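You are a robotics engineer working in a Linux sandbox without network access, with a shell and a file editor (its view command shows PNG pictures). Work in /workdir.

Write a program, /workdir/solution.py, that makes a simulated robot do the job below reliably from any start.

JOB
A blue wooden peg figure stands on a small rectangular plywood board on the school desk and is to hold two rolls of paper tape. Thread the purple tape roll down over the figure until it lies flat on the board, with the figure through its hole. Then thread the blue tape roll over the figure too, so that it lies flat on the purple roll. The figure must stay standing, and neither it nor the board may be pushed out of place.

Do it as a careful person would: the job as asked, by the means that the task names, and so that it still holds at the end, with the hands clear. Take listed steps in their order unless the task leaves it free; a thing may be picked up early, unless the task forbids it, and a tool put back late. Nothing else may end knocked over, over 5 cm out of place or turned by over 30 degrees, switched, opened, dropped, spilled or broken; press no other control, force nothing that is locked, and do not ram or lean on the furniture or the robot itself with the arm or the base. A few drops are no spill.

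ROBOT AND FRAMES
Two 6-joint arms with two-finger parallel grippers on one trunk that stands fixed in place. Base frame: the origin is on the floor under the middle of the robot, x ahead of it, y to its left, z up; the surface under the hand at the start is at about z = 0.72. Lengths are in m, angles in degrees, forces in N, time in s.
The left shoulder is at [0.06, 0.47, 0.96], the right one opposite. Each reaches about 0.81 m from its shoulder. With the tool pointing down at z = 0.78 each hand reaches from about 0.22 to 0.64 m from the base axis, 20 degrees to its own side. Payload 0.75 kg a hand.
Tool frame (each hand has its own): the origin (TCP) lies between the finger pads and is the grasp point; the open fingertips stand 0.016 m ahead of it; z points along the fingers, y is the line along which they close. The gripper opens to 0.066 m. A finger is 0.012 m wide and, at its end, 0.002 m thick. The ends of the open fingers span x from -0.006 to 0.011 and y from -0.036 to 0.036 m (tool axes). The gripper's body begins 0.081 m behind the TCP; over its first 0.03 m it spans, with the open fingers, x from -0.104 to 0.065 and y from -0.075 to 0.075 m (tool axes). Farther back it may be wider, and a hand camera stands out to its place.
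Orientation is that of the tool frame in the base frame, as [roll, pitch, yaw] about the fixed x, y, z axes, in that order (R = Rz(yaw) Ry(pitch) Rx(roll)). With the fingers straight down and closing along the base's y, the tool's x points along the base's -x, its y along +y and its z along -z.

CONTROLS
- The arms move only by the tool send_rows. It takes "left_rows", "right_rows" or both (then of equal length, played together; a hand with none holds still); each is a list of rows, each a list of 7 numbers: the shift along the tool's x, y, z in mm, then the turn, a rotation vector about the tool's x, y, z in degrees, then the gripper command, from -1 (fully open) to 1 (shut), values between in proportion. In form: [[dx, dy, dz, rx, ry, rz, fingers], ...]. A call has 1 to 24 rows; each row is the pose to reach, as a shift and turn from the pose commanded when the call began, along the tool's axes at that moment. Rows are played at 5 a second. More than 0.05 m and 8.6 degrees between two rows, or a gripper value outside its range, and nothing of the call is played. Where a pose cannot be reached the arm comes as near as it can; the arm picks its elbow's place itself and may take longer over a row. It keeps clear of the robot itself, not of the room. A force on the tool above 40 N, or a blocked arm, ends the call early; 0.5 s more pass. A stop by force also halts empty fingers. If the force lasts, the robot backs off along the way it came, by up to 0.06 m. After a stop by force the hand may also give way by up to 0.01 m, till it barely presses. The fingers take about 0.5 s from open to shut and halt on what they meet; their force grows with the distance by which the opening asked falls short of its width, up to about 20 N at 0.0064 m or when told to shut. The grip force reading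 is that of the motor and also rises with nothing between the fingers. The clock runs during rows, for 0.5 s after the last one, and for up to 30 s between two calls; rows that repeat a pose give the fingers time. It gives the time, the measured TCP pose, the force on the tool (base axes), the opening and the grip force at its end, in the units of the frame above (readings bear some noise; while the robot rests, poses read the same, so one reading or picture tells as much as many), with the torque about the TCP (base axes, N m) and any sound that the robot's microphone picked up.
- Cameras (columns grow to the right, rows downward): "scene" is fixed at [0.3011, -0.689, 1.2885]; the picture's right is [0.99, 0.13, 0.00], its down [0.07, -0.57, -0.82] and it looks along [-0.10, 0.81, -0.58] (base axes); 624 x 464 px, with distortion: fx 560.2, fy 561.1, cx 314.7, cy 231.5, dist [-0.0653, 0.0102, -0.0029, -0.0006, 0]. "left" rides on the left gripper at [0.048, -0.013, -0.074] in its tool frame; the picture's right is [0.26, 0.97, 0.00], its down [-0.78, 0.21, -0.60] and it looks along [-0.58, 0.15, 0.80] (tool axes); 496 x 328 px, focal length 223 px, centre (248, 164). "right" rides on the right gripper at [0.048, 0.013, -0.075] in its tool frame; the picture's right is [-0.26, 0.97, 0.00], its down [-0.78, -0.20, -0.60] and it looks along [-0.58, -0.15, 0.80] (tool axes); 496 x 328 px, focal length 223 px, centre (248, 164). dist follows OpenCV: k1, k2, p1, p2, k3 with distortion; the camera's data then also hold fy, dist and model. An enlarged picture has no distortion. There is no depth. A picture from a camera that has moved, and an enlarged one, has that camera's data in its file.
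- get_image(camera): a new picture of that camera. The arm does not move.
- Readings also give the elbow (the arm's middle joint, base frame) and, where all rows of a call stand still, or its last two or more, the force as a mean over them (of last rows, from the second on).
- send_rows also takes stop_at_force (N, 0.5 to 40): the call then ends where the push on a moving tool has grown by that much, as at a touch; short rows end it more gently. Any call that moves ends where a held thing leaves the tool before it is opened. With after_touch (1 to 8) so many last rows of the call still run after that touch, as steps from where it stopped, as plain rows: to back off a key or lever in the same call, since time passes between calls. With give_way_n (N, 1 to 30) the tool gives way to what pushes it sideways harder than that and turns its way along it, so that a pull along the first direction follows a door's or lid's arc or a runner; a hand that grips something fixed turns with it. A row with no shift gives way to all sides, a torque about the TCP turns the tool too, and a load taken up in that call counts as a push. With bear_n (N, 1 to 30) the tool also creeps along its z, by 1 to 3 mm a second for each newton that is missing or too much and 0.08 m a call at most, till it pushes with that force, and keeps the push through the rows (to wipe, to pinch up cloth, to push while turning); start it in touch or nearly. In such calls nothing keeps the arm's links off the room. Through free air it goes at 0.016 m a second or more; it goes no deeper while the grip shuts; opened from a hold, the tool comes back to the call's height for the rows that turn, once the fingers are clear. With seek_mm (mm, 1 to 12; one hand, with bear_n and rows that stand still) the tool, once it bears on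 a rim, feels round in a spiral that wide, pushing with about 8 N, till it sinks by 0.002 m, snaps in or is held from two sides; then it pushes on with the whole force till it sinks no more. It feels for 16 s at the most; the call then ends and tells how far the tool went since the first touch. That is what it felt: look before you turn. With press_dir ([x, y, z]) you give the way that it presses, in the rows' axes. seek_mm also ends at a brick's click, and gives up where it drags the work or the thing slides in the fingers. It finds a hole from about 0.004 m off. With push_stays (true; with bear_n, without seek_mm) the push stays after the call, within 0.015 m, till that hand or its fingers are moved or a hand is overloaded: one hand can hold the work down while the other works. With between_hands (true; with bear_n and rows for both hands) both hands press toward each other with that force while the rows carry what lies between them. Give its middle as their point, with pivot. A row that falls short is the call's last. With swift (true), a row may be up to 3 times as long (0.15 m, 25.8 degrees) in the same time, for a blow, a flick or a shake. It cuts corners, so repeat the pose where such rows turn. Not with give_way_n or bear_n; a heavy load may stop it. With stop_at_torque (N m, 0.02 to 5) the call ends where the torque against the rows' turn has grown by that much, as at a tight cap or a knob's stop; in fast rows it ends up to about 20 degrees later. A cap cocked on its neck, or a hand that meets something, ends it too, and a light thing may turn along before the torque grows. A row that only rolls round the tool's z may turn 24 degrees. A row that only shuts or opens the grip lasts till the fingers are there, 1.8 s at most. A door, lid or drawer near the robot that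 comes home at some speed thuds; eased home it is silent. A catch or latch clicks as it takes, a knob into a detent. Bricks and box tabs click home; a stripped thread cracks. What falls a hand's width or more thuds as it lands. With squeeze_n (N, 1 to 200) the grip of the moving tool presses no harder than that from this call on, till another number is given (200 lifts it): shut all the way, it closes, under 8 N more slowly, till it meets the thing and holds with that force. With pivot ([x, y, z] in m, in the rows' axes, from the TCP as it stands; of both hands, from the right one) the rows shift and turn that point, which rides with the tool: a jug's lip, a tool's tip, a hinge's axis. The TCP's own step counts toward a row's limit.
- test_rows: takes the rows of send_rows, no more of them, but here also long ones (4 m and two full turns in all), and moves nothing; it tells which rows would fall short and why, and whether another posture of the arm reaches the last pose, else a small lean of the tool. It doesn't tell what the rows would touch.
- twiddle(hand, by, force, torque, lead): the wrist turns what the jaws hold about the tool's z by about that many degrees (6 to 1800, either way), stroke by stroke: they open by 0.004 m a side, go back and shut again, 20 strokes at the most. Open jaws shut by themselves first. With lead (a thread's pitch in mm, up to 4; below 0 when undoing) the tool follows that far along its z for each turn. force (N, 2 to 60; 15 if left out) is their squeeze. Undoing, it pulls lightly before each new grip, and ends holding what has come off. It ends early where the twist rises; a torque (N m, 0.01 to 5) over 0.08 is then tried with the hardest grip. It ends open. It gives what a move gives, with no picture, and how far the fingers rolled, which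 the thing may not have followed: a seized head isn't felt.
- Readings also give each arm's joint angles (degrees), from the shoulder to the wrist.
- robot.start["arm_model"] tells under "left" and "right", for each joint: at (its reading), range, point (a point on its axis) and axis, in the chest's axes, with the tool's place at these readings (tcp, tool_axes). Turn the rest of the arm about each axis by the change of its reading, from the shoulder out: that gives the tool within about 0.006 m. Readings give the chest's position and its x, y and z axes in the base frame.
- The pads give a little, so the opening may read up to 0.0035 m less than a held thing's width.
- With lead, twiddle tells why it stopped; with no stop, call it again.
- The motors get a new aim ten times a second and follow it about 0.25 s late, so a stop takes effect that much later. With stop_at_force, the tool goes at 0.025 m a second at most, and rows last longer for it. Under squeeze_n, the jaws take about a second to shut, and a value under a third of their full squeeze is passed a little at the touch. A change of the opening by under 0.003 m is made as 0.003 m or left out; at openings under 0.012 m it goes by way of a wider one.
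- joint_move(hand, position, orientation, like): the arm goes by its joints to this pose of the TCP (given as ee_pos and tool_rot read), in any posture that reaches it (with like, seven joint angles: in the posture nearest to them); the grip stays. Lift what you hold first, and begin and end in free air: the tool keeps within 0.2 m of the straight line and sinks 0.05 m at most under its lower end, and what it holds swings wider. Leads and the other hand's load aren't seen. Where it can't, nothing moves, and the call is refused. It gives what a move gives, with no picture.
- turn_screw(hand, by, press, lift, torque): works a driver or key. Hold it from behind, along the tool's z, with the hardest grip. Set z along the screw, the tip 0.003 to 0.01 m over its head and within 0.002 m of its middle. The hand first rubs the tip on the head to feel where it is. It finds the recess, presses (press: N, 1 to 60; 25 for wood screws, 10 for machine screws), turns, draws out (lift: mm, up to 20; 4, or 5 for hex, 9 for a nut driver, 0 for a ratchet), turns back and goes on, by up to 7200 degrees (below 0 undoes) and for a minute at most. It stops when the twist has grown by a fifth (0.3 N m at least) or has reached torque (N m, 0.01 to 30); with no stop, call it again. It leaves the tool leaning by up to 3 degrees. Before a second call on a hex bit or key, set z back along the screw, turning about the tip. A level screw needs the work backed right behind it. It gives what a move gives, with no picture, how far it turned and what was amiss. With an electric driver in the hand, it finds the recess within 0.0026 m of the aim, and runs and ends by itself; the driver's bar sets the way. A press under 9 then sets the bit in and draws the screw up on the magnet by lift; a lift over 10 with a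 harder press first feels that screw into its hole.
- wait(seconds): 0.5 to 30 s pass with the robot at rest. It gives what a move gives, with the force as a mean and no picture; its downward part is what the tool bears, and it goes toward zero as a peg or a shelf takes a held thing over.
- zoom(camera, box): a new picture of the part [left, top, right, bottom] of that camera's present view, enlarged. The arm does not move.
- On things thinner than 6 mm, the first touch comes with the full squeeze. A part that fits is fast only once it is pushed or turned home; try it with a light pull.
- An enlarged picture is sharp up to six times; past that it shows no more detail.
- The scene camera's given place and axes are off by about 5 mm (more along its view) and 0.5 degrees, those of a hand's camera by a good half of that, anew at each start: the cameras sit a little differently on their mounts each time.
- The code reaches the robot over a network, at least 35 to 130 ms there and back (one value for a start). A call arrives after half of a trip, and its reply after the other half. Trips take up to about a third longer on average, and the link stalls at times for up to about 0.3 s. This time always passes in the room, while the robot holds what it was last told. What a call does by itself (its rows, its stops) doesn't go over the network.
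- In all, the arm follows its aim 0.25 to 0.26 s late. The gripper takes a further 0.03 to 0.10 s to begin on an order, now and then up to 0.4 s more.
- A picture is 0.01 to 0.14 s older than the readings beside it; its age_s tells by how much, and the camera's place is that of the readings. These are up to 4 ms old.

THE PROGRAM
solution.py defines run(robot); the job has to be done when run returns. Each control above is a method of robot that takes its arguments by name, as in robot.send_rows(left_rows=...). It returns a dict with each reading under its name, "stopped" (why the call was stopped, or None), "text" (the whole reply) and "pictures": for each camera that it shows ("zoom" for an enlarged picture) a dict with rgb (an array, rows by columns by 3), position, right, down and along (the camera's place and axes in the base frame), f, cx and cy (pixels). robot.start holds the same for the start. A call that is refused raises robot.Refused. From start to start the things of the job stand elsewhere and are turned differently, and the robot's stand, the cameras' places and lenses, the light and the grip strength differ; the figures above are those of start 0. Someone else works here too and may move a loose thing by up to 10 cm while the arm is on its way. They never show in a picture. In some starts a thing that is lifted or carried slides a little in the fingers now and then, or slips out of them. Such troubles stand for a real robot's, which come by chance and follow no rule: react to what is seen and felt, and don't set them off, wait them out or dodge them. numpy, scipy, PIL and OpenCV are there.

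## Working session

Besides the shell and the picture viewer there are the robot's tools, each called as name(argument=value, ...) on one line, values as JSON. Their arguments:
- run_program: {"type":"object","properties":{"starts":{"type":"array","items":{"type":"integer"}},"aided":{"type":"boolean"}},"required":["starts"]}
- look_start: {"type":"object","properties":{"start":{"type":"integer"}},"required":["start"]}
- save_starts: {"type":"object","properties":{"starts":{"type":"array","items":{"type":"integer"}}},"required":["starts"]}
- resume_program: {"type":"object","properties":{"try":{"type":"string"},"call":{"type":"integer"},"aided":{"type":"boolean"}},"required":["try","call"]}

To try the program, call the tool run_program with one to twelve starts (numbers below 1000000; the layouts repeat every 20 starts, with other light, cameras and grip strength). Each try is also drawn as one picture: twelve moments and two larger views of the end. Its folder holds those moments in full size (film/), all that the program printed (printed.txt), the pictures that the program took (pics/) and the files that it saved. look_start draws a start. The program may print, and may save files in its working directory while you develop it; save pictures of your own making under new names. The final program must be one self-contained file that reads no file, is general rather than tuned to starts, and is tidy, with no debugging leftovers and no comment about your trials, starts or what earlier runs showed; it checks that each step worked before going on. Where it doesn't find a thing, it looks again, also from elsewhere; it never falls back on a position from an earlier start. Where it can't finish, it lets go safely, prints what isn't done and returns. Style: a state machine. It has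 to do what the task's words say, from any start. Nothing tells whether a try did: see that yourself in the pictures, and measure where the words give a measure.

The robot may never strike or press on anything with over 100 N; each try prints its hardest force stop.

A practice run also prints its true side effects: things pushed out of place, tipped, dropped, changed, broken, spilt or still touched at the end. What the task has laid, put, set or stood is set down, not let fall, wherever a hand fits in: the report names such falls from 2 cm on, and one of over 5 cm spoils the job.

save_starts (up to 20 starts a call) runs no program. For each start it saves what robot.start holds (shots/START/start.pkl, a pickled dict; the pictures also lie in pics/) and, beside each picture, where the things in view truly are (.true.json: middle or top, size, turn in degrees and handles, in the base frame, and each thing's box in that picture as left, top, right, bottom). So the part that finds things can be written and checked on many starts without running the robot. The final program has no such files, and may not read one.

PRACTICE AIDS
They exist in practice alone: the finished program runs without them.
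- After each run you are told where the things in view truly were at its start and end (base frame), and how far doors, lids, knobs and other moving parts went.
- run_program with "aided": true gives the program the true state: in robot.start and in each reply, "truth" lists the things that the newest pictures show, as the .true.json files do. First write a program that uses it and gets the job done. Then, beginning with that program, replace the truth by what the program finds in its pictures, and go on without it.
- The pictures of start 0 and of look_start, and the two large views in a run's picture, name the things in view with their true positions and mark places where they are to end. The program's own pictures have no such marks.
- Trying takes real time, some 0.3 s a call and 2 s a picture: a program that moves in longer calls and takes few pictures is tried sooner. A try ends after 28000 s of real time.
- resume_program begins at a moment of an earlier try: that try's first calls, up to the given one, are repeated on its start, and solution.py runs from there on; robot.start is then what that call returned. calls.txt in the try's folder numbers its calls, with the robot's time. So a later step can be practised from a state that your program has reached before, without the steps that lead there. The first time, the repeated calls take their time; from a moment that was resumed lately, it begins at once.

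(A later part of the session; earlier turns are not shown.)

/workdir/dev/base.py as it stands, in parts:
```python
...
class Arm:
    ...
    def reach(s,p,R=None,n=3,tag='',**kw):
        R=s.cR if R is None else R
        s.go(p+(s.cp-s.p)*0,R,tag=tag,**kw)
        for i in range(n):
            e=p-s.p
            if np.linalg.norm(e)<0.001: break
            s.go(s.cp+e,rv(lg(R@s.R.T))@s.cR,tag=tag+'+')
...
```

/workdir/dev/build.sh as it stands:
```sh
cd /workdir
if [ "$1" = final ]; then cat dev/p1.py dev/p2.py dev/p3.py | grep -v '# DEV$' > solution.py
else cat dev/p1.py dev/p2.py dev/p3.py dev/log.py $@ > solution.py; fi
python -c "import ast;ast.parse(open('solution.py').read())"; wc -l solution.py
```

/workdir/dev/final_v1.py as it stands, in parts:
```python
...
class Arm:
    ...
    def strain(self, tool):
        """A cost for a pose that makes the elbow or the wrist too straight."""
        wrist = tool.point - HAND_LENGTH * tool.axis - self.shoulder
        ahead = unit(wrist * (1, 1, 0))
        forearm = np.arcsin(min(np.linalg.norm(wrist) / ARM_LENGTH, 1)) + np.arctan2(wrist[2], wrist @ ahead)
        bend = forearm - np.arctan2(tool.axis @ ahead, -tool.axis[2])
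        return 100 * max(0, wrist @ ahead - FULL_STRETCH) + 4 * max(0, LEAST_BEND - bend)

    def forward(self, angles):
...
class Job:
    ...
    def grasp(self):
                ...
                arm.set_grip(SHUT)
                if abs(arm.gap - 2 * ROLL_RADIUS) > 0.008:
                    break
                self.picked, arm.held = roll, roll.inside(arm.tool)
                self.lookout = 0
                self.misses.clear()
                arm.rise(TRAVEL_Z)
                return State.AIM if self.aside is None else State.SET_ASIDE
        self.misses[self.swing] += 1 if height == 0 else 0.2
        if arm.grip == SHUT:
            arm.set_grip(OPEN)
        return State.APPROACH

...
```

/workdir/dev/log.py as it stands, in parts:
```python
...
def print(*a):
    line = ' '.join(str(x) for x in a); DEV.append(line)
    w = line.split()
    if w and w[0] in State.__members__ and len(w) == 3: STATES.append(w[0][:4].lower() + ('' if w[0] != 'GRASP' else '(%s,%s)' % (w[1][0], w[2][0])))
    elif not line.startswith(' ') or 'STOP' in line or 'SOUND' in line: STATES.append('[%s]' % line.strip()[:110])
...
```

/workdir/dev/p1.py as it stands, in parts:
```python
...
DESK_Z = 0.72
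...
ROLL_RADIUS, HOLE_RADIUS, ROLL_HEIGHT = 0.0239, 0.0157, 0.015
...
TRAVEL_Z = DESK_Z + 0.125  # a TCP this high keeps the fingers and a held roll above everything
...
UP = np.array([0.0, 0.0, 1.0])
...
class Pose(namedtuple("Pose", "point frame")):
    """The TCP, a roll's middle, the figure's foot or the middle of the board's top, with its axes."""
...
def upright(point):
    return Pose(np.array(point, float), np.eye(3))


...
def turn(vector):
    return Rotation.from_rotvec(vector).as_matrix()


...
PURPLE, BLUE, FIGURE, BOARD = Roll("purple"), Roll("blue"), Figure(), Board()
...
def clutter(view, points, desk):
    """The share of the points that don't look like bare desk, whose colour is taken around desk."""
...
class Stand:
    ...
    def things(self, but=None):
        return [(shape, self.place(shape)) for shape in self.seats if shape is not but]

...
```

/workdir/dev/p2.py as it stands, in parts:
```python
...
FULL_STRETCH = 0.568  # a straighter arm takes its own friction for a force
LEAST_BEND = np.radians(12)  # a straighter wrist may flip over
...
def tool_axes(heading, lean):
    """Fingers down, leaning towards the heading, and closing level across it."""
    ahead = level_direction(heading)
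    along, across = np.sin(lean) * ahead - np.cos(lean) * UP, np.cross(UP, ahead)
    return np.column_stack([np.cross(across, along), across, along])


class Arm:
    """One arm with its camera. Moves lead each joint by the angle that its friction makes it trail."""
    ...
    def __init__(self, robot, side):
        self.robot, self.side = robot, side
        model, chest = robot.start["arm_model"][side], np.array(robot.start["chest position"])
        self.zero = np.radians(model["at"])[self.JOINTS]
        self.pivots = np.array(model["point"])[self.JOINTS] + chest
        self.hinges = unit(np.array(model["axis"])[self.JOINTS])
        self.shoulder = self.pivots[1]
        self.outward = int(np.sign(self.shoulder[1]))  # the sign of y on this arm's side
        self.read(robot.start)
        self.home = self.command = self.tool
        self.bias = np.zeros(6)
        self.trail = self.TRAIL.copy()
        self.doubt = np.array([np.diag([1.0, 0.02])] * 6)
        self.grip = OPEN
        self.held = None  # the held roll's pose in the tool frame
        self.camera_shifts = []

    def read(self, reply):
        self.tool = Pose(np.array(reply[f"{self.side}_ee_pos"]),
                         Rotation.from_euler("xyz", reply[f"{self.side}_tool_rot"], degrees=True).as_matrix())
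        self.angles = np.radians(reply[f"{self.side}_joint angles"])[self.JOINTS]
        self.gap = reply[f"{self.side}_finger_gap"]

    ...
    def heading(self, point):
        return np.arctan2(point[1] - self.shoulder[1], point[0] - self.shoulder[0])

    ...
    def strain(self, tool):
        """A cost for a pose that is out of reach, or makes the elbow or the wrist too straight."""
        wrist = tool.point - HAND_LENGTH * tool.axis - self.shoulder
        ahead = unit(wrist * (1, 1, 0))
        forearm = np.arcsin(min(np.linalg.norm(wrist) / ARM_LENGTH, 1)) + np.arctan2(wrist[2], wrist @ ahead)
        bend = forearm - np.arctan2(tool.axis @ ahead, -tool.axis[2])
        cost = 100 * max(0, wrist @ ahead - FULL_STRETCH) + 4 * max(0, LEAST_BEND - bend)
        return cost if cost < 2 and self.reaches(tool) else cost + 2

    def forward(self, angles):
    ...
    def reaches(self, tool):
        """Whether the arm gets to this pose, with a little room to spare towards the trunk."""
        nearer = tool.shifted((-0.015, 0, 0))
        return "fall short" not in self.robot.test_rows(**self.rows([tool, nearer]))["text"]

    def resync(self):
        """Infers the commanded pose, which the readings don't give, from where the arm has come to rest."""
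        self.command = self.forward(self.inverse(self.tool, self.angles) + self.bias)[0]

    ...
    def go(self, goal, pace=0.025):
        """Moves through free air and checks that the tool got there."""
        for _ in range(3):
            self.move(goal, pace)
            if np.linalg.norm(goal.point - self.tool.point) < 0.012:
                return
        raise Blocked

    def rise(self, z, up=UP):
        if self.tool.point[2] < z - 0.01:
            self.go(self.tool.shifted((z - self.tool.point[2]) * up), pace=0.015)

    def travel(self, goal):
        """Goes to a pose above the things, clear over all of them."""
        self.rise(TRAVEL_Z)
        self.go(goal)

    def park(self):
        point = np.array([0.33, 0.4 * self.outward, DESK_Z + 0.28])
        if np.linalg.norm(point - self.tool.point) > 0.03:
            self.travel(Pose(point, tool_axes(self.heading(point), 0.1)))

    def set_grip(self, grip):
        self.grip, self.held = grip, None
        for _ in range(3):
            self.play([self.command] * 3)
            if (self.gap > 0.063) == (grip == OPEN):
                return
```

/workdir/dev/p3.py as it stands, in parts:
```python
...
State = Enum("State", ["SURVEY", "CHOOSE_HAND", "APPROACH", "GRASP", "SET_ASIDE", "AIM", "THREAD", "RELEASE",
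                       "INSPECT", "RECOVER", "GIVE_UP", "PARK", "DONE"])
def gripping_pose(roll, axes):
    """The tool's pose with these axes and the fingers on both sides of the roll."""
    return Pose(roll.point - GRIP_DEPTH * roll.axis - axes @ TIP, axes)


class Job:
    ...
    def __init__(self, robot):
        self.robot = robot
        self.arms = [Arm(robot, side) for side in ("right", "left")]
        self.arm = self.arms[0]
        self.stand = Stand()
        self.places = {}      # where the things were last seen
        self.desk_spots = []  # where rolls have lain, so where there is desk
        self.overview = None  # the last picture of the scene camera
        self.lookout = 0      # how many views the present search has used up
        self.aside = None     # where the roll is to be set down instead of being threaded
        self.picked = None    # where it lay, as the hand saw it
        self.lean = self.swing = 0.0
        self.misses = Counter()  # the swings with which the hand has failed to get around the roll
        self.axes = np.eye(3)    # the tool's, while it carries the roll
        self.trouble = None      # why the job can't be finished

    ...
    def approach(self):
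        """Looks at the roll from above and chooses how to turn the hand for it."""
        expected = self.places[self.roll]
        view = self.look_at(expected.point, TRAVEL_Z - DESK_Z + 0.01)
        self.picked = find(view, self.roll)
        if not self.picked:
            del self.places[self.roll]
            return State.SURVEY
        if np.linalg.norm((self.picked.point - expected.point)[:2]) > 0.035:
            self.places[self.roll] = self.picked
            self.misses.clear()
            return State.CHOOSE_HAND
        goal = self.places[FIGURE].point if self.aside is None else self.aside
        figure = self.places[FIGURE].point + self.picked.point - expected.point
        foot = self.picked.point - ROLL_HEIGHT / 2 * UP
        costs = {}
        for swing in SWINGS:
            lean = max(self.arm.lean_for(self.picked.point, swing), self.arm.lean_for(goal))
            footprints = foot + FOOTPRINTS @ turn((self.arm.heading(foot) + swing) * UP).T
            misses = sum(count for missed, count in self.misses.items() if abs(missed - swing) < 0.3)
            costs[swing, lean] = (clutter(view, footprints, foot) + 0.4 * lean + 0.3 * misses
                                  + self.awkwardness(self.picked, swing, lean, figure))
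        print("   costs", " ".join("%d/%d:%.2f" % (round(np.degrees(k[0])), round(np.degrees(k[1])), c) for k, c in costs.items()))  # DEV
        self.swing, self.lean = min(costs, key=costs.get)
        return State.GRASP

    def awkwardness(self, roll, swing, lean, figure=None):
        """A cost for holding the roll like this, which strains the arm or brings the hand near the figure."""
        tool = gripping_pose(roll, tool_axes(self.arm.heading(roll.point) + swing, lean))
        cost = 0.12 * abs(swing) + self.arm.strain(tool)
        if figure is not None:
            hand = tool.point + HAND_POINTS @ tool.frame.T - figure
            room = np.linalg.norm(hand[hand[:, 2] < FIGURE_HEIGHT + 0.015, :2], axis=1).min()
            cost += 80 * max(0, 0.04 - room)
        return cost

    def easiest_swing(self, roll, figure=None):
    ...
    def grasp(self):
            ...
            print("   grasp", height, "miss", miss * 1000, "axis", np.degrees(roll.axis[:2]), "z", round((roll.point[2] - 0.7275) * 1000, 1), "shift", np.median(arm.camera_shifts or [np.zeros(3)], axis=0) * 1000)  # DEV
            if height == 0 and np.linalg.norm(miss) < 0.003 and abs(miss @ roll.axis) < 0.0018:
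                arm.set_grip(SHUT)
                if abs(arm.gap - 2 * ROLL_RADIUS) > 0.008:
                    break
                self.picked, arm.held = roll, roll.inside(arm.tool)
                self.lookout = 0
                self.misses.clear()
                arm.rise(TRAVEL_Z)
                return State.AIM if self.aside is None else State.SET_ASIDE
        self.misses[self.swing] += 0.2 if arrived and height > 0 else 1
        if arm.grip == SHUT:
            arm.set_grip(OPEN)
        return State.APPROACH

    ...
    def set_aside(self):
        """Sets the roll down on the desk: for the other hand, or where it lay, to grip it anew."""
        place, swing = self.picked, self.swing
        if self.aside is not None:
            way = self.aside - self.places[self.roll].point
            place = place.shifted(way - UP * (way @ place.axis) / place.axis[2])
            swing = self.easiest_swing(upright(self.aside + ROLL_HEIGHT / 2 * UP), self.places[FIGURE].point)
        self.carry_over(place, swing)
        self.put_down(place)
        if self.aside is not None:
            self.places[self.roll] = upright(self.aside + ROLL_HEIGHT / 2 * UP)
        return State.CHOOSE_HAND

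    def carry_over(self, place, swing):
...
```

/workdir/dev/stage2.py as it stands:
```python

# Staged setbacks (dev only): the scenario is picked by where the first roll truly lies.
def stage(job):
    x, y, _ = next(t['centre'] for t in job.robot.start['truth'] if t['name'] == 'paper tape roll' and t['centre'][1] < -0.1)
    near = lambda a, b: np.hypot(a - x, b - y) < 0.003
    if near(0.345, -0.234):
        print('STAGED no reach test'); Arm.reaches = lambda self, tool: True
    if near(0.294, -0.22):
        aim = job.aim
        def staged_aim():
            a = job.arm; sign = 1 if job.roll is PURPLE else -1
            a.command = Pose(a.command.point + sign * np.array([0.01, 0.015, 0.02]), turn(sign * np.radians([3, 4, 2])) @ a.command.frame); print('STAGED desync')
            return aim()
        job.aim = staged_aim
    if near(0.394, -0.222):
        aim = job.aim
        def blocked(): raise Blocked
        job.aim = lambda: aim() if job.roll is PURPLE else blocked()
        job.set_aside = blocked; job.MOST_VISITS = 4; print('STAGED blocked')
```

run_program(starts=[105,42,109], aided=true)

```text
start 105: the program ran to its end; ended at 118 s after 80 calls; force stops 0; side effects: none; picture: runs/024_start105/film.png
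truly, at the start (base frame, m): paper tape roll middle [0.345, -0.234, 0.727], turned 81.0 degrees; plywood plaque middle [0.46, -0.06, 0.724], turned -90.0 degrees; paper tape roll middle [0.337, 0.122, 0.727], turned -82.0 degrees; wooden peg figure middle [0.46, -0.06, 0.758], turned -90.0 degrees; plywood offcut middle [0.558, 0.159, 0.729], turned -115.0 degrees; plywood offcut middle [0.581, 0.181, 0.735], turned -39.0 degrees; plywood offcut middle [0.57, 0.172, 0.723], turned -70.0 degrees; twine reel middle [0.542, -0.265, 0.736], turned -86.0 degrees; button middle [0.581, -0.198, 0.722], turned -73.0 degrees; drawing paper middle [0.595, 0.218, 0.72], its own corners [[0.447, 0.323, 0.721], [0.447, 0.113, 0.721], [0.743, 0.113, 0.72], [0.744, 0.323, 0.72]], 100% lying open; button middle [0.584, -0.166, 0.722], turned -99.0 degrees; pink paper middle [0.48, -0.43, 0.732], its own corners [[0.338, -0.333, 0.732], [0.342, -0.532, 0.732], [0.622, -0.528, 0.732], [0.618, -0.328, 0.732]], 100% lying open; button middle [0.582, -0.13, 0.722], turned -96.0 degrees; pink folder middle [0.475, -0.43, 0.726], turned -88.0 degrees; button middle [0.616, -0.198, 0.722], turned -90.0 degrees; button middle [0.618, -0.164, 0.722], turned -93.0 degrees
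truly, at the end (base frame, m): paper tape roll middle [0.459, -0.06, 0.735], turned 81.0 degrees; plywood plaque middle [0.46, -0.06, 0.724], turned -90.0 degrees; paper tape roll middle [0.46, -0.061, 0.75], turned -25.0 degrees; stapler arm middle [0.514, 0.506, 0.835], turned to -0.0 degrees (shut 0.0, open 16.0); stapler middle [0.515, 0.508, 0.803], turned -112.0 degrees; pink paper middle [0.48, -0.43, 0.732], its own corners [[0.338, -0.333, 0.732], [0.342, -0.532, 0.732], [0.622, -0.528, 0.732], [0.618, -0.328, 0.732]], 100% lying open; plywood star middle [0.438, 0.506, 0.726], turned -68.0 degrees; pink folder middle [0.475, -0.43, 0.726], turned -88.0 degrees; clear box middle [0.5, 0.508, 0.754], turned -90.0 degrees; clear box middle [0.545, 0.388, 0.754], turned -90.0 degrees; clear bead case lid middle [0.608, 0.388, 0.803], turned to -0.0 degrees (shut 0.0, open 105.0); wooden bead middle [0.57, 0.41, 0.735], turned -66.0 degrees; wooden bead middle [0.57, 0.389, 0.735], turned -102.0 degrees; wooden bead middle [0.573, 0.366, 0.735], turned -77.0 degrees; twine reel middle [0.542, -0.265, 0.736], turned -86.0 degrees; clear bead case middle [0.61, 0.388, 0.761], turned -90.0 degrees
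truly, parts that move: stapler arm turns from 0 (shut) to 16 (open) degrees: -0 at the start, -0 to -0 on the way, -0 at the end; clear bead case lid turns from 0 (shut) to 105 (open) degrees: -0 at the start, -0 to -0 on the way, -0 at the end
[STAGED no reach test] surv choo appr gras(p,r) aim thre rele insp choo appr gras(b,r) aim thre rele insp park [PARK: Blocked] park [PARK: Blocked] park [PARK: Blocked] park [Done: both rolls lie flat around the standing figure.] [calls 80 time 118.0 cpu 15 Fmax 25]

start 42: the program crashed; ended at 10 s after 5 calls; force stops 0; side effects: none; picture: runs/024_start42/film.png
truly, at the start (base frame, m): paper tape roll middle [0.294, -0.22, 0.727], turned -30.0 degrees; plywood plaque middle [0.41, -0.11, 0.724], turned -90.0 degrees; paper tape roll middle [0.298, -0.016, 0.727], turned 6.0 degrees; wooden peg figure middle [0.41, -0.11, 0.758], turned -90.0 degrees; plywood offcut middle [0.508, 0.109, 0.729], turned -115.0 degrees; plywood offcut middle [0.531, 0.131, 0.735], turned -39.0 degrees; plywood offcut middle [0.52, 0.122, 0.723], turned -70.0 degrees; lamp shade middle [0.678, -0.255, 1.164], turned to 0.0 degrees (shut -50.0, open 50.0); drawing paper middle [0.545, 0.168, 0.72], its own corners [[0.397, 0.273, 0.721], [0.396, 0.063, 0.721], [0.693, 0.063, 0.72], [0.694, 0.273, 0.72]], 100% lying open; lamp arm middle [0.676, -0.606, 1.069], turned to -0.0 degrees (shut -25.0, open 15.0); pink paper middle [0.43, -0.48, 0.732], its own corners [[0.288, -0.383, 0.732], [0.292, -0.582, 0.732], [0.572, -0.578, 0.732], [0.568, -0.378, 0.732]], 100% lying open; twine reel middle [0.492, -0.315, 0.736], turned -86.0 degrees; pink folder middle [0.425, -0.48, 0.726], turned -88.0 degrees; button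 middle [0.532, -0.18, 0.722], turned -96.0 degrees; button middle [0.568, -0.183, 0.722], turned -76.0 degrees; button middle [0.534, -0.216, 0.722], turned -99.0 degrees
truly, at the end (base frame, m): paper tape roll middle [0.294, -0.22, 0.727], turned -30.0 degrees; plywood plaque middle [0.41, -0.11, 0.724], turned -90.0 degrees; paper tape roll middle [0.298, -0.016, 0.727], turned 6.0 degrees; stapler arm middle [0.464, 0.456, 0.835], turned to -0.0 degrees (shut 0.0, open 16.0); wooden peg figure middle [0.41, -0.11, 0.758], turned -90.0 degrees; stapler middle [0.465, 0.458, 0.803], turned -112.0 degrees; twine reel middle [0.492, -0.315, 0.736], turned -86.0 degrees; plywood star middle [0.388, 0.456, 0.726], turned -68.0 degrees; clear box middle [0.45, 0.458, 0.754], turned -90.0 degrees; pink folder middle [0.425, -0.48, 0.726], turned -88.0 degrees; pink paper middle [0.43, -0.48, 0.732], its own corners [[0.288, -0.383, 0.732], [0.292, -0.582, 0.732], [0.572, -0.578, 0.732], [0.568, -0.378, 0.732]], 100% lying open; button middle [0.531, -0.248, 0.722], turned -73.0 degrees; button middle [0.534, -0.216, 0.722], turned -99.0 degrees; clear bead case lid middle [0.558, 0.338, 0.803], turned to -0.0 degrees (shut 0.0, open 105.0); button middle [0.532, -0.18, 0.722], turned -96.0 degrees; clear box middle [0.495, 0.338, 0.754], turned -90.0 degrees
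truly, parts that move: lamp shade turns from -50 (shut) to 50 (open) degrees: 0 at the start, 0 to 0 on the way, 0 at the end; lamp arm turns from -25 (shut) to 15 (open) degrees: -0 at the start, -0 to -0 on the way, -0 at the end; stapler arm turns from 0 (shut) to 16 (open) degrees: -0 at the start, -0 to -0 on the way, -0 at the end; clear bead case lid turns from 0 (shut) to 105 (open) degrees: -0 at the start, -0 to -0 on the way, -0 at the end
surv choo appr [calls 5 time 9.7 cpu 2 Fmax 14]
Traceback (most recent call last):
  File "solution.py", line 1259, in run
    job.run()
    ~~~~~~~^^
  File "solution.py", line 857, in run
    state = getattr(self, state.name.lower())()
  File "solution.py", line 977, in approach
    + self.awkwardness(self.picked, swing, lean, figure))
      ~~~~~~~~~~~~~~~~^^^^^^^^^^^^^^^^^^^^^^^^^^^^^^^^^^
  File "solution.py", line 985, in awkwardness
    cost = 0.12 * abs(swing) + self.arm.strain(tool)
                               ~~~~~~~~~~~~~~~^^^^^^
  File "solution.py", line 659, in strain
    return cost if cost < 2 and self.reaches(tool) else cost + 2
                                ~~~~~~~~~~~~^^^^^^
  File "solution.py", line 693, in reaches
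    return "fall short" not in self.robot.test_rows(**self.rows([tool, nearer]))["text"]
                               ~~~~~~~~~~~~~~~~~~~~^^^^^^^^^^^^^^^^^^^^^^^^^^^^^
  File "solution.py", line 1228, in call
    if s + '_rows' in kw: self.F = np.linalg.norm(r[s + '_ft_force']); self.fmax = max(self.fmax, self.F); self.t = r['time']
                                                  ~^^^^^^^^^^^^^^^^^
KeyError: 'right_ft_force'

start 109: the program crashed; ended at 10 s after 5 calls; force stops 0; side effects: none; picture: runs/024_start109/film.png
truly, at the start (base frame, m): paper tape roll middle [0.394, -0.222, 0.727], turned 5.0 degrees; plywood plaque middle [0.46, -0.06, 0.724], turned -90.0 degrees; paper tape roll middle [0.36, 0.101, 0.727], turned 133.0 degrees; wooden peg figure middle [0.46, -0.06, 0.758], turned -90.0 degrees; twine reel middle [0.542, -0.265, 0.736], turned -86.0 degrees; plywood offcut middle [0.558, 0.159, 0.729], turned -115.0 degrees; pink paper middle [0.48, -0.43, 0.732], its own corners [[0.338, -0.333, 0.732], [0.342, -0.532, 0.732], [0.622, -0.528, 0.732], [0.618, -0.328, 0.732]], 100% lying open; plywood offcut middle [0.581, 0.181, 0.735], turned -39.0 degrees; plywood offcut middle [0.57, 0.172, 0.723], turned -70.0 degrees; pink folder middle [0.475, -0.43, 0.726], turned -88.0 degrees; button middle [0.581, -0.198, 0.722], turned -73.0 degrees; button middle [0.584, -0.166, 0.722], turned -99.0 degrees; lamp shade middle [0.728, -0.205, 1.164], turned to 0.0 degrees (shut -50.0, open 50.0); button middle [0.582, -0.13, 0.722], turned -96.0 degrees; drawing paper middle [0.595, 0.218, 0.72], its own corners [[0.447, 0.323, 0.721], [0.447, 0.113, 0.721], [0.743, 0.113, 0.72], [0.744, 0.323, 0.72]], 100% lying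 open; button middle [0.616, -0.198, 0.722], turned -90.0 degrees
truly, at the end (base frame, m): paper tape roll middle [0.394, -0.222, 0.727], turned 5.0 degrees; plywood plaque middle [0.46, -0.06, 0.724], turned -90.0 degrees; paper tape roll middle [0.36, 0.101, 0.727], turned 133.0 degrees; twine reel middle [0.542, -0.265, 0.736], turned -86.0 degrees; wooden peg figure middle [0.46, -0.06, 0.758], turned -90.0 degrees; pink paper middle [0.48, -0.43, 0.732], its own corners [[0.338, -0.333, 0.732], [0.342, -0.532, 0.732], [0.622, -0.528, 0.732], [0.618, -0.328, 0.732]], 100% lying open; pink folder middle [0.475, -0.43, 0.726], turned -88.0 degrees; button middle [0.581, -0.198, 0.722], turned -73.0 degrees; stapler arm middle [0.514, 0.506, 0.835], turned to -0.0 degrees (shut 0.0, open 16.0); button middle [0.584, -0.166, 0.722], turned -99.0 degrees; button middle [0.582, -0.13, 0.722], turned -96.0 degrees; button middle [0.616, -0.198, 0.722], turned -90.0 degrees; stapler middle [0.515, 0.508, 0.803], turned -112.0 degrees; button middle [0.618, -0.164, 0.722], turned -93.0 degrees; twine reel middle [0.643, -0.252, 0.736], turned -65.0 degrees; plywood star middle [0.438, 0.506, 0.726], turned -68.0 degrees
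truly, parts that move: lamp shade turns from -50 (shut) to 50 (open) degrees: 0 at the start, 0 to 0 on the way, 0 at the end; stapler arm turns from 0 (shut) to 16 (open) degrees: -0 at the start, -0 to -0 on the way, -0 at the end; clear bead case lid turns from 0 (shut) to 105 (open) degrees: -0 at the start, -0 to -0 on the way, -0 at the end
[STAGED blocked] surv choo appr [calls 5 time 9.2 cpu 3 Fmax 14]
Traceback (most recent call last):
  File "solution.py", line 1259, in run
    job.run()
    ~~~~~~~^^
  File "solution.py", line 857, in run
    state = getattr(self, state.name.lower())()
  File "solution.py", line 977, in approach
    + self.awkwardness(self.picked, swing, lean, figure))
      ~~~~~~~~~~~~~~~~^^^^^^^^^^^^^^^^^^^^^^^^^^^^^^^^^^
  File "solution.py", line 985, in awkwardness
    cost = 0.12 * abs(swing) + self.arm.strain(tool)
                               ~~~~~~~~~~~~~~~^^^^^^
  File "solution.py", line 659, in strain
    return cost if cost < 2 and self.reaches(tool) else cost + 2
                                ~~~~~~~~~~~~^^^^^^
  File "solution.py", line 693, in reaches
    return "fall short" not in self.robot.test_rows(**self.rows([tool, nearer]))["text"]
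                               ~~~~~~~~~~~~~~~~~~~~^^^^^^^^^^^^^^^^^^^^^^^^^^^^^
  File "solution.py", line 1228, in call
    if s + '_rows' in kw: self.F = np.linalg.norm(r[s + '_ft_force']); self.fmax = max(self.fmax, self.F); self.t = r['time']
                                                  ~^^^^^^^^^^^^^^^^^
KeyError: 'right_ft_force'
```

```bash
cd /workdir && sed -i "s/if s + '_rows' in kw: self.F/if s + '_rows' in kw and name == 'send_rows': self.F/" dev/log.py && sed -n '/^APPROACH blue/,/^THREAD blue/p;/^RELEASE blue/,$p' runs/024_start105/dev.txt | grep -v "partsup\|shows\|parts" | cut -c1-260
```

```text
APPROACH blue right
      move 36 r [  44.4  165.8   12.6] err [-0.7 -2.4  2.4] [-0.5 -0.0  0.1] str 0.450 F 19 gap 65.5 J [64, 29, 94, -1, 30, 0]
   costs 0/32:0.85 15/34:0.94 -15/34:0.81 30/40:1.05 -30/40:0.72 45/44:1.17 -45/44:0.63 60/44:5.91 -60/44:5.37 75/44:9.65 -75/44:9.28 90/44:13.28 -90/44:13.27
GRASP blue right
      move 38 r [ 48.1  80.6 -19.3] err [-0.7 -0.1 -4.7] [-0.2  0.5 -0.1] str 0.512 F 18 gap 65.5 J [85, 45, 76, -53, 52, 96]
   grasp 0.1 miss [-94.5 -40.5  86.6] axis [ 4.3  0.8] z 8.8 shift [-3.7  0.9 -0.9]
      move 40 r [ 46.0 -44.4 -38.0] err [-1.8 -1.1 -0.1] [ 0.0  0.2 -0.1] str 0.549 F 21 gap 65.5 J [78, 55, 61, -45, 49, 84]
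   grasp 0.045 miss [-35.0 -13.5  50.1] axis [-1.5  0.4] z 6.7 shift [-3.7  1.0 -0.9]
      move 42 r [ 13.4 -12.4 -33.2] err [ 0.2 -1.6 -0.1] [ 0.2  0.2  0.0] str 0.554 F 22 gap 65.5 J [78, 62, 57, -54, 48, 90]
   grasp 0.018 miss [-13.4  -7.0  17.5] axis [-1.4  0.5] z 6.7 shift [-3.7  1.1 -0.9]
      move 44 r [ 11.9  -9.3 -17.5] err [-0.3  1.1  0.3] [-0.0 -0.0 -0.1] str 0.564 F 25 gap 65.5 J [76, 66, 51, -53, 48, 88]
   grasp 0.0 miss [-0.6  0.3  0.7] axis [-1.3  0.5] z 6.3 shift [-3.7  1.1 -0.9]
      move 47 r [   0.0    0.0  100.3] err [ 0.6  0.2 -7.2] [ 0.1  0.7 -0.0] str 0.565 F 9 gap 43.6 J [76, 57, 52, -47, 54, 78]
AIM blue right
      move 48 r [-127.5 -239.1  -11.4] err [-3.8  4.3  4.4] [ 0.5  0.4 -0.0] str 0.395 F 14 gap 43.6 J [30, 28, 111, -110, -40, 65]
THREAD blue right
RELEASE blue right
      move 65 r [  0.6   1.8  70.0] err [ 0.0  0.3  0.7] [ 0.2 -0.1  0.2] str 0.473 F 10 gap 66.1 J [34, 38, 88, -121, -42, 82]
INSPECT blue right
      move 66 r [  0.0   0.0  10.9] err [-0.8 -0.1  0.7] [-0.2  0.1  0.1] str 0.474 F 11 gap 66.1 J [34, 37, 88, -122, -43, 84]
   text 67 right hand out of reach, approached as far as the arm can: row 14 (row 14: joint 4 at its end (1 is at the shoulder); short by 0.003 m and 4.0 degrees) | right joints allow a turn about the tool's z of: [0.0, -340.0]
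      move 67 r [-37.6   6.6  -5.7] err [ 3.0 -1.2 -2.0] [ 2.4 -3.1  4.4] str 0.490 F 17 gap 66.1 J [45, 34, 84, -175, -49, 172]
PARK blue right
   text 69 right hand out of reach, approached as far as the arm can: row 7 (row 7: joint 4, 6 at its end (1 is at the shoulder); short by 0.02 m and 3.0 degrees) | right joints allow a turn about the tool's z of: [0.0, -350.0]
      move 69 r [-171.2 -275.4  162.0] err [ 128.3  205.6 -126.5] [ 4.3 -4.1 27.4] str 0.259 F 19 gap 66.1 J [40, 20, 100, -175, -49, 175]
   text 70 right hand out of reach, approached as far as the arm can: row 4 (row 4: joint 4, 6 at its end (1 is at the shoulder); short by 0.021 m and 3.0 degrees) | right joints allow a turn about the tool's z of: [0.0, -350.0]
      move 70 r [-128.3 -205.6  126.5] err [ 121.1  188.5 -108.8] [ 4.4 -4.9 25.6] str 0.259 F 18 gap 66.1 J [38, 16, 103, -175, -50, 176]
   text 71 right hand out of reach, approached as far as the arm can: row 4 (row 4: joint 4, 6 at its end (1 is at the shoulder); short by 0.022 m and 3.0 degrees) | right joints allow a turn about the tool's z of: [0.0, -350.0]
      move 71 r [-121.1 -188.5  108.8] err [110.2 170.2 -92.3] [ 4.3 -5.3 24.0] str 0.259 F 17 gap 66.1 J [36, 12, 106, -176, -51, 176]
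PARK: Blocked 
PARK blue right
   text 72 right hand out of reach, approached as far as the arm can: row 4 (row 4: joint 4, 6 at its end (1 is at the shoulder); short by 0.024 m and 3.0 degrees) | right joints allow a turn about the tool's z of: [0.0, -350.0]
      move 72 r [-110.2 -170.2   92.3] err [100.1 149.1 -75.9] [ 4.5 -5.5 21.9] str 0.259 F 16 gap 66.1 J [34, 7, 109, -175, -52, 175]
   text 73 right hand out of reach, approached as far as the arm can: row 3 (row 3: joint 4, 6 at its end (1 is at the shoulder); short by 0.008 m and 1.0 degrees) | right joints allow a turn about the tool's z of: [0.0, -350.0]
      move 73 r [-100.1 -149.1   75.9] err [ 92.7 135.7 -63.4] [ 4.5 -6.2 20.6] str 0.259 F 16 gap 66.1 J [33, 4, 111, -175, -53, 175]
   text 74 right hand out of reach, approached as far as the arm can: row 4 (row 4: joint 4, 6 at its end (1 is at the shoulder); short by 0.023 m and 3.0 degrees) | right joints allow a turn about the tool's z of: [0.0, -350.0]
      move 74 r [ -92.7 -135.7   63.4] err [ 80.8 115.8 -48.6] [ 4.4 -6.4 18.4] str 0.259 F 16 gap 66.1 J [30, 0, 113, -175, -55, 175]
PARK: Blocked 
PARK blue right
   text 75 right hand out of reach, approached as far as the arm can: row 3 (row 3: joint 4, 6 at its end (1 is at the shoulder); short by 0.009 m and 2.0 degrees) | right joints allow a turn about the tool's z of: [0.0, -350.0]
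      move 75 r [ -80.8 -115.8   48.6] err [ 70.3  99.2 -36.1] [ 4.4 -6.4 16.4] str 0.259 F 16 gap 66.1 J [28, -4, 114, -175, -57, 175]
   text 76 right hand out of reach, approached as far as the arm can: row 4 (row 4: joint 4, 6 at its end (1 is at the shoulder); short by 0.025 m and 4.0 degrees) | right joints allow a turn about the tool's z of: [0.0, -350.0]
      move 76 r [-70.3 -99.2  36.1] err [ 56.1  76.6 -22.9] [ 4.1 -6.4 13.5] str 0.259 F 16 gap 66.1 J [25, -8, 116, -175, -60, 175]
   text 77 right hand out of reach, approached as far as the arm can: row 3 (row 3: joint 4, 6 at its end (1 is at the shoulder); short by 0.01 m and 3.0 degrees) | right joints allow a turn about the tool's z of: [0.0, -350.0]
      move 77 r [-56.1 -76.6  22.9] err [ 42.3  56.1 -12.9] [ 4.2 -5.5 10.5] str 0.259 F 14 gap 66.1 J [22, -12, 118, -175, -63, 175]
PARK: Blocked 
PARK blue right
   text 78 right hand out of reach, approached as far as the arm can: row 5 (row 5: joint 4, 6 at its end (1 is at the shoulder); short by 0.017 m and 5.0 degrees) | right joints allow a turn about the tool's z of: [0.0, -350.0]
      move 78 r [-42.3 -56.1  12.9] err [ 11.5  15.3   0.9] [ 3.9 -3.2  3.6] str 0.259 F 13 gap 66.1 J [15, -17, 120, -175, -69, 175]
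   text 79 right hand out of reach, approached as far as the arm can: row 3 (row 3: joint 4, 6 at its end (1 is at the shoulder); short by 0.009 m and 4.0 degrees) | right joints allow a turn about the tool's z of: [0.0, -350.0]
      move 79 r [-11.5 -15.3  -0.9] err [ 7.1  9.7  6.9] [ 3.8 -3.7  2.5] str 0.259 F 13 gap 66.1 J [13, -19, 120, -175, -69, 175]
   text 80 right hand out of reach, approached as far as the arm can: row 3 (row 3: joint 4, 6 at its end (1 is at the shoulder); short by 0.007 m and 4.0 degrees) | right joints allow a turn about the tool's z of: [0.0, -350.0]
      move 80 r [-7.1 -9.7 -6.9] err [ 4.8  6.9  6.2] [ 3.8 -2.9  2.0] str 0.259 F 4 gap 66.1 J [13, -19, 120, -175, -70, 175]
Done: both rolls lie flat around the standing figure.
calls 80 time 118.0 cpu 15 Fmax 25
```

```bash
cd /workdir && python - <<'E'
import glob,re
rows=[]
for f in sorted(glob.glob('runs/0[012]*/dev.txt')):
    if int(f[5:8])<9: continue
    st=None
    for l in open(f):
        if l.startswith('APPROACH'): st=l.split()[1:]
        if l.startswith('   costs'):
            c={k:float(v) for k,v in (x.split(':') for x in l.split()[1:])}
            k=min(c,key=c.get); rows.append((c[k],k,f[5:-8],st,list(c.items())[0]))
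print(len(rows))
for r in sorted(rows,reverse=True)[:22]: print(r)
E
python - <<'E'
import pickle,cv2,numpy as np
L=pickle.load(open('/workdir/runs/024_start105/log.pkl','rb'))
ims=[l['pic']['rgb'] for l in L if l['call'] in (37,45)]
cv2.imwrite('/workdir/pics/s.png',np.hstack(ims)[...,::-1])
E
```

```text
156
(2.59, '30/44', '017_start26', ['blue', 'right'], ('0/44', 3.06))
(0.79, '-15/34', '020_start105', ['blue', 'right'], ('0/32', 0.84))
(0.69, '15/38', '013_start27', ['blue', 'left'], ('0/36', 0.71))
(0.67, '-75/10', '013_start36', ['blue', 'right'], ('0/10', 3.15))
(0.63, '-45/44', '024_start105', ['blue', 'right'], ('0/32', 0.85))
(0.63, '-45/44', '020_start105', ['blue', 'right'], ('0/32', 0.86))
(0.61, '60/44', '017_start26', ['blue', 'left'], ('0/44', 3.09))
(0.46, '30/36', '016_start27', ['blue', 'left'], ('0/36', 0.9))
(0.46, '30/36', '016_start27', ['blue', 'left'], ('0/36', 0.86))
(0.45, '45/30', '016_start28', ['blue', 'left'], ('0/30', 1.22))
(0.45, '30/36', '016_start27', ['blue', 'left'], ('0/36', 0.84))
(0.44, '30/36', '017_start27', ['blue', 'left'], ('0/36', 0.92))
(0.44, '30/36', '016_start27', ['blue', 'left'], ('0/36', 0.86))
(0.44, '30/36', '016_start27', ['blue', 'left'], ('0/36', 0.85))
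(0.44, '30/36', '016_start27', ['blue', 'left'], ('0/36', 0.85))
(0.44, '30/36', '016_start27', ['blue', 'left'], ('0/36', 0.84))
(0.44, '0/10', '013_start36', ['purple', 'right'], ('0/10', 0.44))
(0.43, '30/36', '016_start27', ['blue', 'left'], ('0/36', 0.86))
(0.43, '30/36', '016_start27', ['blue', 'left'], ('0/36', 0.85))
(0.43, '30/36', '016_start27', ['blue', 'left'], ('0/36', 0.84))
(0.43, '0/42', '013_start27', ['blue', 'left'], ('0/42', 0.43))
(0.43, '-45/18', '018_start41', ['blue', 'right'], ('0/18', 0.45))
```

View /workdir/pics/s.png

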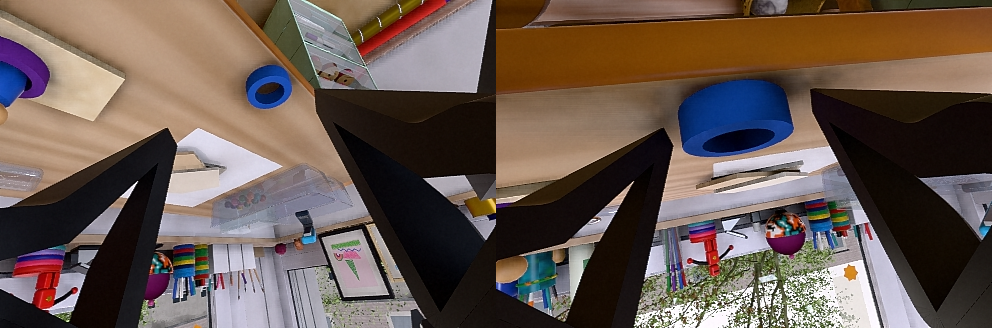

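```bash
cd /workdir && python - <<'E'
def sub(path, *pairs):
    s = open(path).read()
    for a, b in pairs:
        assert s.count(a) == 1, (path, a, s.count(a))
        s = s.replace(a, b)
    open(path, 'w').write(s)

s = open('dev/p2.py').read()
old = s[s.index("    def travel(self, goal):"):s.index("    def set_grip")]
sub('dev/p2.py',
('''        """A cost for a pose that is out of reach, or makes the elbow or the wrist too straight."""
''', '''        """A cost for a pose that makes the elbow or the wrist too straight."""
'''),
('''        cost = 100 * max(0, wrist @ ahead - FULL_STRETCH) + 4 * max(0, LEAST_BEND - bend)
        return cost if cost < 2 and self.reaches(tool) else cost + 2
''', '''        return 100 * max(0, wrist @ ahead - FULL_STRETCH) + 4 * max(0, LEAST_BEND - bend)
'''),
('''        self.read(robot.start)
''', '''        rest = np.array([0.33, 0.4 * self.outward, DESK_Z + 0.28])
        self.parking = Pose(rest, tool_axes(self.heading(rest), 0.1))
        self.read(robot.start)
'''),
(old, '''    def travel(self, goal):
        """Goes to a pose above the things, clear over all of them."""
        self.rise(TRAVEL_Z)
        if self.angles[4] < 0 and not self.held:
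            self.unflip()
        self.go(goal)

    def unflip(self):
        """Turns a wrist that has flipped over back, on the way to the parking place, well above the things."""
        self.rise(DESK_Z + 0.21)
        orientation = Rotation.from_matrix(self.parking.frame).as_euler("xyz", degrees=True)
        self.read(self.robot.joint_move(hand=self.side, position=self.parking.point.tolist(),
                                        orientation=orientation.tolist(),
                                        like=self.robot.start[f"{self.side}_joint angles"]))
        self.command, self.bias = self.parking, np.zeros(6)

    def park(self):
        if np.linalg.norm(self.parking.point - self.tool.point) > 0.03:
            self.travel(self.parking)

'''))

sub('dev/p3.py',
('''            costs[swing, lean] = (clutter(view, footprints, foot) + 0.4 * lean + 0.3 * misses
''', '''            delivery = gripping_pose(upright(goal + ROLL_HEIGHT * UP), tool_axes(self.arm.heading(goal), lean))
            costs[swing, lean] = (clutter(view, footprints, foot) + 0.4 * lean + 0.3 * misses
'''),
('''                                  + self.awkwardness(self.picked, swing, lean, figure))
''', '''                                  + self.awkwardness(self.picked, swing, lean, figure) + self.arm.strain(delivery))
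'''),
('''        """A cost for holding the roll like this, which strains the arm or brings the hand near the figure."""
''', '''        """A cost for a hold that strains the arm, brings the hand near the figure or is out of reach."""
'''),
('''            cost += 80 * max(0, 0.04 - room)
        return cost
''', '''            cost += 80 * max(0, 0.04 - room)
        return cost if cost < 2 and self.arm.reaches(tool) else cost + 2
'''),
('''                self.lookout = 0
                self.misses.clear()
                arm.rise(TRAVEL_Z)
''', '''                self.lookout = 0
                arm.rise(TRAVEL_Z)
'''),
('''            self.places[self.roll] = upright(self.aside + ROLL_HEIGHT / 2 * UP)
''', '''            self.places[self.roll] = upright(self.aside + ROLL_HEIGHT / 2 * UP)
            self.misses.clear()
'''),
('''                self.lookout = 0
                return State.PARK if''', '''                self.lookout = 0
                self.misses.clear()
                return State.PARK if'''),
('''            arm.rise(TRAVEL_Z)
            self.aside = None
''', '''            self.misses[self.swing] += 1
            self.aside = None
            arm.rise(TRAVEL_Z)
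'''),
("# the swings with which the hand has failed to get around the roll", "# the swings with which the hand has failed to take or carry the roll"),
)
s=open('dev/stage2.py').read()
s=s.replace("""        print('STAGED no reach test'); Arm.reaches = lambda self, tool: True
""","""        print('STAGED steep grip, flipped before purple too')
        grasp, approach = job.grasp, job.approach; once = [1]; first = [1]
        def staged_grasp():
            if job.roll is BLUE and once and job.arm.side == 'right': once.pop(); job.swing, job.lean = np.radians(-45), np.radians(44)
            return grasp()
        def staged_approach():
            if first:
                first.pop(); a = job.arm; a.park(); q = np.degrees(a.angles)
                a.read(job.robot.joint_move(hand=a.side, position=a.tool.point.tolist(), orientation=Rotation.from_matrix(a.parking.frame @ turn(np.radians(20) * UP) @ turn(np.radians([15, 0, 0]))).as_euler('xyz', degrees=True).tolist(), like=[q[0], q[1], 0, q[2], -160, -q[4], 160])); a.resync()
                print('STAGED', np.degrees(a.angles).round())
            return approach()
        job.grasp, job.approach = staged_grasp, staged_approach
""")
open('dev/stage2.py','w').write(s)
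E
sh dev/build.sh dev/stage2.py
```

```text
1307 solution.py
```

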